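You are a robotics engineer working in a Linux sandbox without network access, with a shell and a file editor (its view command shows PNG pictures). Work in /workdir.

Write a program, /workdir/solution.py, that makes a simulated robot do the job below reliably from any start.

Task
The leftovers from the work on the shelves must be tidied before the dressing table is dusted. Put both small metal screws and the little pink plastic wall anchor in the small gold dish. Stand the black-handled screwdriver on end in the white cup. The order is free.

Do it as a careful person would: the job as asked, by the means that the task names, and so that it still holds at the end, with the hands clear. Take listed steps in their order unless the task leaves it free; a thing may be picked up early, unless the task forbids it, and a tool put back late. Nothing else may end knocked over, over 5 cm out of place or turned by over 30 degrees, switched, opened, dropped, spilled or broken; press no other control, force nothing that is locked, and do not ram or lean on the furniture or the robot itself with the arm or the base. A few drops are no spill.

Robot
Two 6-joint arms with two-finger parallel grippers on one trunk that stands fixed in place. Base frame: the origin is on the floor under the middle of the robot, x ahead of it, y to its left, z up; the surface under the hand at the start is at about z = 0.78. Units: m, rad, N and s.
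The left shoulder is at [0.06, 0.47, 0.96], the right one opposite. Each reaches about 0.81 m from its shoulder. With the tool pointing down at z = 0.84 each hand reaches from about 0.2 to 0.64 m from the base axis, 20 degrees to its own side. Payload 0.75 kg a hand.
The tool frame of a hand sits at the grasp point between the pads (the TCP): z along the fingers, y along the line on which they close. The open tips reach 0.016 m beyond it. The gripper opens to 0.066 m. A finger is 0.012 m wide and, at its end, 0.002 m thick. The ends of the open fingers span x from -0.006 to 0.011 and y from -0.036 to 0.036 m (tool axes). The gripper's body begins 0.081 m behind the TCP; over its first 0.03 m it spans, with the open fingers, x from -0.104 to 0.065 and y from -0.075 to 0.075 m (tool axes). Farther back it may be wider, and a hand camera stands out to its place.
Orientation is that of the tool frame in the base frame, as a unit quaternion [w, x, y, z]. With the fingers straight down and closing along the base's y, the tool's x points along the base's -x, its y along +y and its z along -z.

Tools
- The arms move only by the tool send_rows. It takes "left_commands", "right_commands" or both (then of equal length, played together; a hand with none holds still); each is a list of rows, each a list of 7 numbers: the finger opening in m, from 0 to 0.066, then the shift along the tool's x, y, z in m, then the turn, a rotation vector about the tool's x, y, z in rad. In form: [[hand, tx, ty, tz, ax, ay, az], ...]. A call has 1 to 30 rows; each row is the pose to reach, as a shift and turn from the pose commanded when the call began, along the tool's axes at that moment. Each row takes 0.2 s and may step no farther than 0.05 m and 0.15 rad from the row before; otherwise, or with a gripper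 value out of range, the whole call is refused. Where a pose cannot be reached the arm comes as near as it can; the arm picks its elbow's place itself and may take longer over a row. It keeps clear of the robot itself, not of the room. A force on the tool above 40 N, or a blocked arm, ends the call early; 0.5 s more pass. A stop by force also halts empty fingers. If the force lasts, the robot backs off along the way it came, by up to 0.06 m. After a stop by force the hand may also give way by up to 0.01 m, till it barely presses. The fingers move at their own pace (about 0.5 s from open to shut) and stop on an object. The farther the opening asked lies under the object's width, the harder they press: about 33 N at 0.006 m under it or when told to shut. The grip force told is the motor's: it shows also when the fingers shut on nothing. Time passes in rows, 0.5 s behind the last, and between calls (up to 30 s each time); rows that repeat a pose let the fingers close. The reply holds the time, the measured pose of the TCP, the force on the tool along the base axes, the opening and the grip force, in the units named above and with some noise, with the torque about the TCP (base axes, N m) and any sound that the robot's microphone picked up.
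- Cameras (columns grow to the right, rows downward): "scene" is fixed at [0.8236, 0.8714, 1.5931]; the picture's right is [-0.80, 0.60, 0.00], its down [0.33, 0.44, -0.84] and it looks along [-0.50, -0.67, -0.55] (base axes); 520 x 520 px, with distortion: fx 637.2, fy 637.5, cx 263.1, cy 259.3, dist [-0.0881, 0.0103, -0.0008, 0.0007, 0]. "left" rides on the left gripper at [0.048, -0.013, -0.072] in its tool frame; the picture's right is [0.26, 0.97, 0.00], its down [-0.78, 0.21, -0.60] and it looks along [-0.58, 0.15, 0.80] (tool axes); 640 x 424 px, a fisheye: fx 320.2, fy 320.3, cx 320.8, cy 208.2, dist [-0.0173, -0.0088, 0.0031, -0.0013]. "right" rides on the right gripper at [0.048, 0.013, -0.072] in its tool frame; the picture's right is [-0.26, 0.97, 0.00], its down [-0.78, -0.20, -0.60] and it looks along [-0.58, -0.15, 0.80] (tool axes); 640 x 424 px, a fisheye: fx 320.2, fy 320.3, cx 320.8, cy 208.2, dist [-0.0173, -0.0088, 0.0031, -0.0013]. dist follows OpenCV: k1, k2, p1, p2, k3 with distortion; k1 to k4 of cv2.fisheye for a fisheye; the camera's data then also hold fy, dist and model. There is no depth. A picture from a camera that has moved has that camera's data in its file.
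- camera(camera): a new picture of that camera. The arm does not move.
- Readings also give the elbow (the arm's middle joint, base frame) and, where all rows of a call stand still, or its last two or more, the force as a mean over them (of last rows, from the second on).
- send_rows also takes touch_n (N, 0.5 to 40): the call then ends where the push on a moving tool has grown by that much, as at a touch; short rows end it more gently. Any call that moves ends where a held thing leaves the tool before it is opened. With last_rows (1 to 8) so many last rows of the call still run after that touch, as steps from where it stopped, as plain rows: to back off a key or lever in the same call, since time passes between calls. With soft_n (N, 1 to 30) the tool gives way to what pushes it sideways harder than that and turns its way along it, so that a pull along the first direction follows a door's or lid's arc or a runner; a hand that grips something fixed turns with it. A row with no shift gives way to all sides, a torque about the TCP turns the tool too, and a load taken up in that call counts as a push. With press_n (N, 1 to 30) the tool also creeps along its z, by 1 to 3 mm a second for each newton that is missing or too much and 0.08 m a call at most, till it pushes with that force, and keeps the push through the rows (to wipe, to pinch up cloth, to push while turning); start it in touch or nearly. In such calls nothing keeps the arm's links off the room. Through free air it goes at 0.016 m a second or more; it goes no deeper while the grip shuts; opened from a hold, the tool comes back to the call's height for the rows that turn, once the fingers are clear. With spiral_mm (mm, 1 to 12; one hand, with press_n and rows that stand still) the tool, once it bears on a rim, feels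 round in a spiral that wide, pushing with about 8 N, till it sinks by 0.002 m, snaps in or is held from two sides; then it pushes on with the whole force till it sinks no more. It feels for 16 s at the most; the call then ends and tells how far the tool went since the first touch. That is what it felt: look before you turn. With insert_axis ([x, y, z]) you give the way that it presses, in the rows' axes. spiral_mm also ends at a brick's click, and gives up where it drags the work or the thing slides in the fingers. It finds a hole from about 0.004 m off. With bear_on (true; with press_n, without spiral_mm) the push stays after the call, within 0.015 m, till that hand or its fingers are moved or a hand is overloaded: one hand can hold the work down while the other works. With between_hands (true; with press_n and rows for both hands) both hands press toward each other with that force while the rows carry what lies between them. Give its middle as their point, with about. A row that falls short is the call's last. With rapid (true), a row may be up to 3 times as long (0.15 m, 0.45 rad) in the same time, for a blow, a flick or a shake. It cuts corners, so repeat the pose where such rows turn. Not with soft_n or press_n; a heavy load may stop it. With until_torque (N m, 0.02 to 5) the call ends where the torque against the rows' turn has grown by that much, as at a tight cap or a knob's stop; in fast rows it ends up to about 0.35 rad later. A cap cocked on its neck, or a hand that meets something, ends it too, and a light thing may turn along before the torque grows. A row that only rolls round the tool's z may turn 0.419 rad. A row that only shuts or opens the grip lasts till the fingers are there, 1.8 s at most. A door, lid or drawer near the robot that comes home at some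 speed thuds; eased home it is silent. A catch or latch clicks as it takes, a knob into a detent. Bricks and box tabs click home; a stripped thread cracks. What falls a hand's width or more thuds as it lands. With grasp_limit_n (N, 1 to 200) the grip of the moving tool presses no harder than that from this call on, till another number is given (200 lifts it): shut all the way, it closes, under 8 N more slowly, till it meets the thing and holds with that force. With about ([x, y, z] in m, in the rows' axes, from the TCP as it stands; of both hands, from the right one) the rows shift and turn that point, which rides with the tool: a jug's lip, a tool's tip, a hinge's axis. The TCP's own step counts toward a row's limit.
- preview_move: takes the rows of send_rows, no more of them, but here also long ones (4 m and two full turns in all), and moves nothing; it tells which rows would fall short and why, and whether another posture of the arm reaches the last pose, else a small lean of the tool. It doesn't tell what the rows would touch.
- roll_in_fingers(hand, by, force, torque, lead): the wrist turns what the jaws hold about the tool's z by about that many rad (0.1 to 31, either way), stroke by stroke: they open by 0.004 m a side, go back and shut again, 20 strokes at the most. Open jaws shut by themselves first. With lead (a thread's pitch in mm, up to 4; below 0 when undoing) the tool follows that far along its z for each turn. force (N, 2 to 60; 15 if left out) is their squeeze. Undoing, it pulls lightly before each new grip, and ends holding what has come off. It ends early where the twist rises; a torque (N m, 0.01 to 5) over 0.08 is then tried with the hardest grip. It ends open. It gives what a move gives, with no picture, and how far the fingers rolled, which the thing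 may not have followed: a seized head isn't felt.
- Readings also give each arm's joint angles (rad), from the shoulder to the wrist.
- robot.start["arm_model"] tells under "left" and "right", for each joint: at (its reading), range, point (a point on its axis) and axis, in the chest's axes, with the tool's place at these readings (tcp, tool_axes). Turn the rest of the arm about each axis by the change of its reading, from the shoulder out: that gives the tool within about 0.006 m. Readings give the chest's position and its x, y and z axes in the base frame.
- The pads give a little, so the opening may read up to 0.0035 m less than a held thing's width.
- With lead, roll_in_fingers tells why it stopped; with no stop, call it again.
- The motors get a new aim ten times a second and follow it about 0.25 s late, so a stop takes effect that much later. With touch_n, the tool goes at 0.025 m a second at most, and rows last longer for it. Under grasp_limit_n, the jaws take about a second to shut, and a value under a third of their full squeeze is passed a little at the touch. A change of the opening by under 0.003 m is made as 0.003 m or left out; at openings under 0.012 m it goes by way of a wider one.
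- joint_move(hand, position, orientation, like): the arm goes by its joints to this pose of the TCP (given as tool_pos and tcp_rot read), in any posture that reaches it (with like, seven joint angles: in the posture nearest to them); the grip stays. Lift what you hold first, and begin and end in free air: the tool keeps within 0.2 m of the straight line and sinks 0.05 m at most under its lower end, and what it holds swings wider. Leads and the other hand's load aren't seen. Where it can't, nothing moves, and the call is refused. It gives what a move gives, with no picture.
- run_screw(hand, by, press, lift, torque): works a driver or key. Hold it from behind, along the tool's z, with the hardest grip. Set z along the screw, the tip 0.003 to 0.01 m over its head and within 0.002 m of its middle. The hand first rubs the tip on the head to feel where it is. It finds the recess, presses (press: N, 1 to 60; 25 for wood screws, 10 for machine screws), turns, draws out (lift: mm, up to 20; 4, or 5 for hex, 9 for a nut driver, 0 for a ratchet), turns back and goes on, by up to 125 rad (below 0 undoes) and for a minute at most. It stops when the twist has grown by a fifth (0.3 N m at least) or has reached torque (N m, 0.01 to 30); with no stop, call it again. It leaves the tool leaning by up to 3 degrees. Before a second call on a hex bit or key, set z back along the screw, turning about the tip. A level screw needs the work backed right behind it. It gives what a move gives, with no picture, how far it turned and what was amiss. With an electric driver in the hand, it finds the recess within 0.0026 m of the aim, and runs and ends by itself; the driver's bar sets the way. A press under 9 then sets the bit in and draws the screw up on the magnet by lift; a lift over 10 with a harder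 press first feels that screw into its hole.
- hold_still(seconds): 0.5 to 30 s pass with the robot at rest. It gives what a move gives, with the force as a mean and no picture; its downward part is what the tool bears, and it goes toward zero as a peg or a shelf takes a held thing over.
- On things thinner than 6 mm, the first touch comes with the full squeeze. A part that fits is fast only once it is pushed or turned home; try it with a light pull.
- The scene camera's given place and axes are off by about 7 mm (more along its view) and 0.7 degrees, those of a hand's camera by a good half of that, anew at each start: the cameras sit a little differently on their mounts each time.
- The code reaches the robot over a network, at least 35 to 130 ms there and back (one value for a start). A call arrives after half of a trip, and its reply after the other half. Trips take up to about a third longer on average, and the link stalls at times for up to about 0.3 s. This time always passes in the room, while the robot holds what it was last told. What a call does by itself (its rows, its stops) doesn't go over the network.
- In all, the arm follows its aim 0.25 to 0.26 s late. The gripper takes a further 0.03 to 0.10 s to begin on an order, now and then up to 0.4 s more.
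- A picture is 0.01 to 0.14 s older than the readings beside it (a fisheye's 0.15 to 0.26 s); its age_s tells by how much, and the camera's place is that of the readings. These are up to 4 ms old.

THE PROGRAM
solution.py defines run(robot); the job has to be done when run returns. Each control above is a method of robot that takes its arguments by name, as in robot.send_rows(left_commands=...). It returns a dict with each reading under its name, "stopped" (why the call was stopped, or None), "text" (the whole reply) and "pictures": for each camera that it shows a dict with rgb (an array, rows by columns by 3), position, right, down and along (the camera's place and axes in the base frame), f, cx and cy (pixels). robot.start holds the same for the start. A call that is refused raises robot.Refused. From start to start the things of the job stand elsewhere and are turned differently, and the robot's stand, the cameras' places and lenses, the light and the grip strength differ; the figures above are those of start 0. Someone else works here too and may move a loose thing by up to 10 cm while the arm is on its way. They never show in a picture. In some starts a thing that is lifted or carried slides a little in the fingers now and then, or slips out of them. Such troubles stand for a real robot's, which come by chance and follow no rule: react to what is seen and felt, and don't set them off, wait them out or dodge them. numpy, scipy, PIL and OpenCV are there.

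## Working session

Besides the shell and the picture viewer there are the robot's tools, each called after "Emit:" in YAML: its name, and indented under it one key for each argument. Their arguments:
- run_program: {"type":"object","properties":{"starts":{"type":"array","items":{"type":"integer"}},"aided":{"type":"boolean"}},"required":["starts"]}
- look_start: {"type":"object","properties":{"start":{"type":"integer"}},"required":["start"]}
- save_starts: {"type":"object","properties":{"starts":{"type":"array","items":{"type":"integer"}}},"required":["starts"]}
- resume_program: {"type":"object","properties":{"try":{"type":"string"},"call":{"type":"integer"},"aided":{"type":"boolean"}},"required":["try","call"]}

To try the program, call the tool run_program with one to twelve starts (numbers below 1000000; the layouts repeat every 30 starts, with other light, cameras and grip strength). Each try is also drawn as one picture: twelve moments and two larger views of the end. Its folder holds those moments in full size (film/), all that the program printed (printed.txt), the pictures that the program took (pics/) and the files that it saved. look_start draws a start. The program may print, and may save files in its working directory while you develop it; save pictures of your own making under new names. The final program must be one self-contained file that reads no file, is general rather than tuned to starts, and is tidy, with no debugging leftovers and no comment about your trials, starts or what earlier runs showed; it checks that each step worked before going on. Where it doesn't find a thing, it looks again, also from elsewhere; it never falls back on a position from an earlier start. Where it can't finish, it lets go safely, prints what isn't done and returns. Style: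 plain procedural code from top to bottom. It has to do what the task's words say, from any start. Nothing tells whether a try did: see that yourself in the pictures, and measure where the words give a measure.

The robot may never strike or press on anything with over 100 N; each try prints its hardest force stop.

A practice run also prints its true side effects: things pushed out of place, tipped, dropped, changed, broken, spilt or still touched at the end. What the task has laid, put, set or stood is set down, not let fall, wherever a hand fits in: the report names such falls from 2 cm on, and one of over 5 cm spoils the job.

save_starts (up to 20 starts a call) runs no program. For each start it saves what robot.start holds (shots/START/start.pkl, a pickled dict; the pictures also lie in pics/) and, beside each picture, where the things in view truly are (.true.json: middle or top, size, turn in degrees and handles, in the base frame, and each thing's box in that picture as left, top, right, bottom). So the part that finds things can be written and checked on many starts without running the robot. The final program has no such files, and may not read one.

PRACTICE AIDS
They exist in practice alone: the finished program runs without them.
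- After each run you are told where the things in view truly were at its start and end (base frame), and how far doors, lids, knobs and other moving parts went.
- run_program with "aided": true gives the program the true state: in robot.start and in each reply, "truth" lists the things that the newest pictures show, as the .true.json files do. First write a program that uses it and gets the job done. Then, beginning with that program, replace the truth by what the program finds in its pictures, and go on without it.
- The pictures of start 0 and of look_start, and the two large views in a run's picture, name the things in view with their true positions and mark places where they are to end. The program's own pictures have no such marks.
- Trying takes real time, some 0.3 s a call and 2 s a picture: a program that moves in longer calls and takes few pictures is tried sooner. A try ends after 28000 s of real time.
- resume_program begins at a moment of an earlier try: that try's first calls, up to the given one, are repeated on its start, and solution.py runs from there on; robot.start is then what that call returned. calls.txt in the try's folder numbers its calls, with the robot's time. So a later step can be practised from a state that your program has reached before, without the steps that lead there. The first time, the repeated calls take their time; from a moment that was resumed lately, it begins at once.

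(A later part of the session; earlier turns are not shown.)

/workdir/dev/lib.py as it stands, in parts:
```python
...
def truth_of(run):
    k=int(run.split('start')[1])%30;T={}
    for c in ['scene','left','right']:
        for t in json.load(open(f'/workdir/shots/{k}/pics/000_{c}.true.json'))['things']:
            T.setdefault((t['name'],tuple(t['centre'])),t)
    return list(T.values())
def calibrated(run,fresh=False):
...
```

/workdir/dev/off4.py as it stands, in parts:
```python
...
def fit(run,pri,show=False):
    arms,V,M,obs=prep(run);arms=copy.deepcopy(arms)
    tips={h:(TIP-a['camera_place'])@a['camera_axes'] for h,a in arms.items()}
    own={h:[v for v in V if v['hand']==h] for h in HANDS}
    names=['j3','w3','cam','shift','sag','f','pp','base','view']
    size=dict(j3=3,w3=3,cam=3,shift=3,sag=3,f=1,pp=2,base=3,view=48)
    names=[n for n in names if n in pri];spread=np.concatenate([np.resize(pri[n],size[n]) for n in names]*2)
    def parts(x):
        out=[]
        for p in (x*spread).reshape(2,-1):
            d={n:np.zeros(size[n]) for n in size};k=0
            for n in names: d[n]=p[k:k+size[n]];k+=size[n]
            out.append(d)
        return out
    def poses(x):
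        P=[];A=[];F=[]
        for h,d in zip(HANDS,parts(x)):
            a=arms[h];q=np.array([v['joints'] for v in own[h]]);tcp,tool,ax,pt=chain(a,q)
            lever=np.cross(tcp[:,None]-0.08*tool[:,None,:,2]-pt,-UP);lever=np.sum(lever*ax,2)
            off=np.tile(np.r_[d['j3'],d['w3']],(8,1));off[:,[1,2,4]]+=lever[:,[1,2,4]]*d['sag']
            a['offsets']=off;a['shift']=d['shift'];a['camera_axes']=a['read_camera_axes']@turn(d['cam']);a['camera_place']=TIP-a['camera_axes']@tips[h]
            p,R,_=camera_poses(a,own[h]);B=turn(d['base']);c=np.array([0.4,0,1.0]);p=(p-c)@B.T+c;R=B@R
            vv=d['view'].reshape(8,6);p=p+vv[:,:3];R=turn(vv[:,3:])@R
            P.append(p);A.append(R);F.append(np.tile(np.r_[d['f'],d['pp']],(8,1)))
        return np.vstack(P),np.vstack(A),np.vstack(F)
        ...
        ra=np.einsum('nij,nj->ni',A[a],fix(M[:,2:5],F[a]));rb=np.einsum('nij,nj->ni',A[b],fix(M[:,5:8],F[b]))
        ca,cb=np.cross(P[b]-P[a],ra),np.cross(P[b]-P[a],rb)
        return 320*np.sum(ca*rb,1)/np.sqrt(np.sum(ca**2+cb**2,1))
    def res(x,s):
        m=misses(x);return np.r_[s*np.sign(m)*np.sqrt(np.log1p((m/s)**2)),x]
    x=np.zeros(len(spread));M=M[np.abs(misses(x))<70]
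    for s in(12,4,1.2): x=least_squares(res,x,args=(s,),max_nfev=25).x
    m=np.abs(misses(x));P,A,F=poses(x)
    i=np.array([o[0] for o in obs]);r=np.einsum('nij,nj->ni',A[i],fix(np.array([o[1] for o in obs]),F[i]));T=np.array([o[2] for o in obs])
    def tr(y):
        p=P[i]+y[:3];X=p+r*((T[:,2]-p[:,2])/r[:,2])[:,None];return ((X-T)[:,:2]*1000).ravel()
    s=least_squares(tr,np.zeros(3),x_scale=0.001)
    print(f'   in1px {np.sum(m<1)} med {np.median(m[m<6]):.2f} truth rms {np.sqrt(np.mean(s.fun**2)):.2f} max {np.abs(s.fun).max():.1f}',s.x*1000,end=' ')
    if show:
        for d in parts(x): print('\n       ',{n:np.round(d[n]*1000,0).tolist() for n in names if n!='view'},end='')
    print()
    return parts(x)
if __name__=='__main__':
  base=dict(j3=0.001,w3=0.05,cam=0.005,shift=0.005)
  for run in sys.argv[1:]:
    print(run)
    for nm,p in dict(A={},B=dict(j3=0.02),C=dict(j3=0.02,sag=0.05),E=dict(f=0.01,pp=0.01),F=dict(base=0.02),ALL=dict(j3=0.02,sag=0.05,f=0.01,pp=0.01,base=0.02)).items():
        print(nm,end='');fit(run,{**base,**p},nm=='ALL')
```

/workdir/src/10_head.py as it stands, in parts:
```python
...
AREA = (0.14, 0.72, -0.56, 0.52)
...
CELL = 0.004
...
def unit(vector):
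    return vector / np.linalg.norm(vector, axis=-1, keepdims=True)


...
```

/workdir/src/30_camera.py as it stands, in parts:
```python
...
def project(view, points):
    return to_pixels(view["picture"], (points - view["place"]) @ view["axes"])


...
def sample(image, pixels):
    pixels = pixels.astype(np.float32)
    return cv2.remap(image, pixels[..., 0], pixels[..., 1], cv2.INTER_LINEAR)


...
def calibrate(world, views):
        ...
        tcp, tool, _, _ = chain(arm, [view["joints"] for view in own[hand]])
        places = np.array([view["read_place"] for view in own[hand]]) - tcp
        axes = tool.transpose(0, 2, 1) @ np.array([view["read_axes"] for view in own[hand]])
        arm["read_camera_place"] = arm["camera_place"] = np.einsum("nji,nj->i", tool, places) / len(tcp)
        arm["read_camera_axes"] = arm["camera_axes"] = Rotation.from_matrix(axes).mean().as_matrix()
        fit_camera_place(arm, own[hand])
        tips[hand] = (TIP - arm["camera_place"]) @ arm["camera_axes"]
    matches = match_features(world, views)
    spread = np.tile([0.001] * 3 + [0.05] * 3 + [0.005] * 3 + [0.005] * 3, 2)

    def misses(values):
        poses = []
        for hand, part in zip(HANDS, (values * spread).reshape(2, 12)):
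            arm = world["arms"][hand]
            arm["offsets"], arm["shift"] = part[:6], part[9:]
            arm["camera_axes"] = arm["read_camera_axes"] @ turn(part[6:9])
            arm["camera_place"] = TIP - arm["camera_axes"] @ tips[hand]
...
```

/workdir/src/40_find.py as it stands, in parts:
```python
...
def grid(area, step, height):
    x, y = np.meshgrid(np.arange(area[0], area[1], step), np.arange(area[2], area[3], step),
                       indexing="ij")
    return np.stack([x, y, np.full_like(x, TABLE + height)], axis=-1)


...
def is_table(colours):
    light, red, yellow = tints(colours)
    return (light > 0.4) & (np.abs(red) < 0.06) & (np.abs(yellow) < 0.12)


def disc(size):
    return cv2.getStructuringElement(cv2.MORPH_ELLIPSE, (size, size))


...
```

```bash
cd /workdir && python - <<'E'
s=open('dev/off4.py').read()
s=s.replace("names=['j3',","names=['lash','j3',").replace("size=dict(","size=dict(lash=6,")
s=s.replace("            a['offsets']=off;","            off+=np.sign(np.diff(np.vstack([[0.26,-0.53,2,0,1.68,0.26],q]),axis=0))*d['lash']\n            a['offsets']=off;")
s=s.replace("    i=np.array([o[0] for o in obs])","    obs=[o for o in obs if o[3] in('screw','anchor')];i=np.array([o[0] for o in obs])")
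s=s[:s.index("if __name__")]+'''
if __name__=='__main__':
  base=dict(j3=0.015,w3=0.05,cam=0.007,shift=0.003)
  for run in sys.argv[1:]:
    print(run)
    for nm,p in dict(B={},S=dict(shift=0.0002),L=dict(shift=0.0002,lash=0.005),G=dict(shift=0.0002,sag=0.05),E=dict(shift=0.0002,f=0.005,pp=0.005)).items():
        print(nm,end='');fit(run,{**base,**p},nm in 'L')
'''
open('dev/off4.py','w').write(s)
E
python dev/off4.py 006_start14 007_start59 007_start57 007_start55 > /tmp/a & python dev/off4.py 007_start30 007_start35 007_start36 > /tmp/b; wait; cat /tmp/a /tmp/b
```

```text
006_start14
B   in1px 1262 med 0.46 truth rms 0.88 max 2.3 [1.2 0.3 3.9] 
S   in1px 1257 med 0.48 truth rms 0.96 max 2.2 [2.7 0.8 4.5] 
L   in1px 1258 med 0.46 truth rms 1.08 max 2.5 [1.9 0.7 3.3] 
        {'lash': [-1.0, 0.0, -0.0, 1.0, -1.0, -1.0], 'j3': [32.0, 17.0, -7.0], 'w3': [-89.0, -0.0, -10.0], 'cam': [-2.0, 3.0, 3.0], 'shift': [-0.0, -0.0, -0.0]}
        {'lash': [0.0, -0.0, -0.0, -0.0, 0.0, 0.0], 'j3': [23.0, 2.0, 12.0], 'w3': [-70.0, -8.0, 9.0], 'cam': [-9.0, 1.0, 0.0], 'shift': [0.0, 0.0, 0.0]}
G   in1px 1257 med 0.47 truth rms 0.91 max 2.2 [1.  0.7 5.4] 
E   in1px 1261 med 0.47 truth rms 0.94 max 2.1 [2.2 1.  5.1] 
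007_start59
B   in1px 1257 med 0.52 truth rms 1.28 max 3.7 [ 8.4 -2.  -0.3] 
S   in1px 1253 med 0.53 truth rms 1.29 max 3.4 [ 7.4 -1.2 -0.2] 
L   in1px 1257 med 0.50 truth rms 1.40 max 3.9 [ 7.8 -1.7  1.5] 
        {'lash': [1.0, -0.0, 0.0, 1.0, 0.0, 1.0], 'j3': [1.0, 3.0, 3.0], 'w3': [-10.0, 46.0, 60.0], 'cam': [-8.0, -2.0, -4.0], 'shift': [-0.0, 0.0, 0.0]}
        {'lash': [-0.0, 0.0, -0.0, 0.0, 0.0, -0.0], 'j3': [-16.0, 3.0, 3.0], 'w3': [52.0, 32.0, -55.0], 'cam': [-5.0, 2.0, -1.0], 'shift': [0.0, -0.0, -0.0]}
G   in1px 1255 med 0.51 truth rms 1.23 max 3.9 [ 7.4  0.1 -1.8] 
E   in1px 1265 med 0.51 truth rms 1.30 max 4.1 [ 6.1 -1.3  2.2] 
007_start57
B   in1px 1165 med 0.52 truth rms 0.80 max 1.6 [-2.3  1.7  2.1] 
S   in1px 1163 med 0.52 truth rms 0.91 max 1.8 [-2.9  1.8  2.5] 
L   in1px 1168 med 0.51 truth rms 1.03 max 2.8 [-4.3  2.1 -1.2] 
        {'lash': [-1.0, 0.0, -0.0, -1.0, 0.0, -2.0], 'j3': [-23.0, -6.0, 6.0], 'w3': [61.0, -13.0, -11.0], 'cam': [-4.0, 7.0, 5.0], 'shift': [0.0, 0.0, -0.0]}
        {'lash': [0.0, 0.0, -0.0, -0.0, 0.0, -0.0], 'j3': [-17.0, -6.0, -6.0], 'w3': [39.0, -6.0, -6.0], 'cam': [-3.0, 5.0, 3.0], 'shift': [-0.0, -0.0, 0.0]}
G   in1px 1173 med 0.51 truth rms 0.97 max 2.2 [0.2 1.6 0.8] 
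E   in1px 1170 med 0.51 truth rms 0.88 max 1.8 [-1.2  0.9  0.3] 
007_start55
B   in1px 1680 med 0.50 truth rms 1.31 max 3.5 [-5.   2.2 -3. ] 
S   in1px 1669 med 0.52 truth rms 1.45 max 3.7 [-3.9  3.1 -3.5] 
L   in1px 1679 med 0.50 truth rms 1.41 max 3.3 [-3.6  3.7 -4.5] 
        {'lash': [0.0, -0.0, -0.0, -1.0, -0.0, -1.0], 'j3': [31.0, 4.0, -16.0], 'w3': [-54.0, -35.0, -31.0], 'cam': [-7.0, 4.0, 4.0], 'shift': [-0.0, -0.0, 0.0]}
        {'lash': [0.0, 0.0, 0.0, 1.0, 0.0, -1.0], 'j3': [-1.0, -8.0, 5.0], 'w3': [-15.0, -3.0, 22.0], 'cam': [-5.0, 1.0, 2.0], 'shift': [0.0, 0.0, -0.0]}
G   in1px 1684 med 0.51 truth rms 1.32 max 3.2 [-3.8  2.7 -1.8] 
E   in1px 1669 med 0.52 truth rms 1.41 max 3.5 [-3.7  2.1 -3.1] 
007_start30
B   in1px 1692 med 0.47 truth rms 1.16 max 2.4 [-6.6  0.7  0.2] 
S   in1px 1691 med 0.48 truth rms 1.17 max 2.4 [-6.8  0.4  0.2] 
L   in1px 1701 med 0.46 truth rms 1.29 max 2.5 [-7.2  0.1  1. ] 
        {'lash': [0.0, 1.0, 0.0, 1.0, -0.0, 0.0], 'j3': [-7.0, -5.0, 6.0], 'w3': [11.0, -17.0, 40.0], 'cam': [4.0, 1.0, -1.0], 'shift': [0.0, 0.0, -0.0]}
        {'lash': [-1.0, -0.0, -0.0, 0.0, 0.0, -0.0], 'j3': [6.0, -3.0, 3.0], 'w3': [-20.0, -39.0, 24.0], 'cam': [-0.0, -0.0, -0.0], 'shift': [-0.0, -0.0, 0.0]}
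G   in1px 1692 med 0.47 truth rms 1.18 max 2.4 [-6.4  0.6 -0.5] 
E   in1px 1706 med 0.47 truth rms 1.18 max 2.4 [-7.5  0.2  1.6] 
007_start35
B   in1px 1568 med 0.53 truth rms 0.96 max 2.3 [-3.6 -1.5  1.3] 
S   in1px 1555 med 0.51 truth rms 1.04 max 2.4 [-2.5 -1.6  0.3] 
L   in1px 1575 med 0.50 truth rms 0.99 max 2.7 [-1.6 -1.8 -1.1] 
        {'lash': [1.0, -1.0, 0.0, 1.0, -1.0, 0.0], 'j3': [16.0, 2.0, -1.0], 'w3': [-42.0, -8.0, -74.0], 'cam': [1.0, 3.0, 3.0], 'shift': [-0.0, -0.0, -0.0]}
        {'lash': [-0.0, -0.0, 0.0, -0.0, -0.0, -1.0], 'j3': [11.0, 6.0, -10.0], 'w3': [-20.0, 1.0, -27.0], 'cam': [4.0, 6.0, 3.0], 'shift': [0.0, 0.0, 0.0]}
G   in1px 1577 med 0.51 truth rms 1.01 max 2.1 [-3.1 -1.6  2.6] 
E   in1px 1563 med 0.50 truth rms 1.00 max 2.3 [-2.4 -1.9  0.7] 
007_start36
B   in1px 1385 med 0.48 truth rms 1.45 max 3.7 [-1.4 -0.5  0.8] 
S   in1px 1382 med 0.50 truth rms 1.46 max 4.4 [-2.1 -0.   0.4] 
L   in1px 1397 med 0.48 truth rms 1.43 max 4.2 [-1.3  0.4 -2.1] 
        {'lash': [0.0, 0.0, -0.0, -0.0, -0.0, 0.0], 'j3': [-3.0, -0.0, -7.0], 'w3': [4.0, 8.0, 35.0], 'cam': [0.0, -1.0, -1.0], 'shift': [-0.0, 0.0, -0.0]}
        {'lash': [1.0, 1.0, 0.0, 0.0, 0.0, 0.0], 'j3': [-12.0, -9.0, -1.0], 'w3': [44.0, -2.0, -64.0], 'cam': [7.0, -7.0, -7.0], 'shift': [0.0, -0.0, 0.0]}
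G   in1px 1391 med 0.48 truth rms 1.35 max 4.2 [ 0.3 -0.4 -2.1] 
E   in1px 1381 med 0.48 truth rms 1.40 max 4.1 [-1.4 -0.4 -0.2] 
```

```bash
cd /workdir && python - <<'E'
s=open('src/30_camera.py').read()
s=s.replace("spread = np.tile([0.001] * 3 + [0.05] * 3 + [0.005] * 3 + [0.005] * 3, 2)","spread = np.tile([0.018, 0.009, 0.009] + [0.045] * 3 + [0.006] * 3 + [0.0015] * 3, 2)")
open('src/30_camera.py','w').write(s)
E
cat > src/50_map.py <<'E'


# ---------------------------------------------------------------- the obstacle map

def carve(views):
    """Height of the clutter over each cell: what no two views can see the table through."""
    heights = np.arange(1, 36) * CELL
    points = np.stack([grid(AREA, CELL, height) for height in heights], axis=2)
    clear = np.zeros(points.shape[:3])
    blocked = np.zeros(points.shape[:3])
    for view in views:
        table = is_table(cv2.GaussianBlur(view["colours"], (0, 0), 1.0)).astype(np.uint8)
        table = cv2.morphologyEx(table, cv2.MORPH_OPEN, disc(5)).astype(np.float32)
        pixels = project(view, points).reshape(len(points), -1, 2)
        seen = (sample(view["usable"], pixels) > 0.99).reshape(clear.shape)
        seen &= unit(view["place"] - points)[..., 2] > 0.3
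        through = (sample(table, pixels) > 0.5).reshape(clear.shape)
        clear += seen & through
        blocked += seen & ~through
    return clear, blocked
E
cat > dev/off5.py <<'E'
exec(open('/workdir/dev/lib.py').read())
ims=[]
for run in sys.argv[2:]:
    w,V,L=calibrated(run,sys.argv[1]=='f');T=truth_of(run);t=time.time()
    clear,blocked=carve(V[:16]);print(run,time.time()-t,w.get('miss'))
    row=[]
    for solid in (clear<=0.2*blocked,):
        top=np.where(solid.any(2),solid.shape[2]-solid[...,::-1].argmax(2),0)
        bot=np.where(solid.all(2),solid.shape[2],solid.argmin(2))
        for hm in(top,bot):
            im=cv2.resize(cv2.applyColorMap((hm*7).astype(np.uint8)[::-1,::-1],cv2.COLORMAP_JET),None,fx=3,fy=3,interpolation=0)
            for x in T:
                c=x['centre'];cv2.circle(im,(int(im.shape[1]-1.5-(c[1]-AREA[2])/CELL*3),int(im.shape[0]-1.5-(c[0]-AREA[0])/CELL*3)),2,(255,255,255),-1)
            row.append(im)
    ims.append(np.hstack(row))
cv2.imwrite('view/m.png',np.vstack(ims))
E
python dev/off5.py f 007_start30 007_start36 007_start57 > /tmp/a & python dev/off5.py f 006_start14 007_start35 007_start55 007_start59; wait; cat /tmp/a;  python dev/off5.py n 006_start14 007_start35 007_start55
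```

```text
006_start14 1.9255945682525635 1.1167981447766313
007_start35 1.8471746444702148 1.0214825824462224
007_start55 2.4217755794525146 1.1494211327941837
007_start59 1.8508310317993164 1.263817210961295
007_start30 2.2187395095825195 0.9340147865543498
007_start36 2.0103535652160645 1.1513684128179302
007_start57 2.4781103134155273 1.3298674605034595
006_start14 1.7653405666351318 None
007_start35 1.6092441082000732 None
007_start55 1.8691554069519043 None
```

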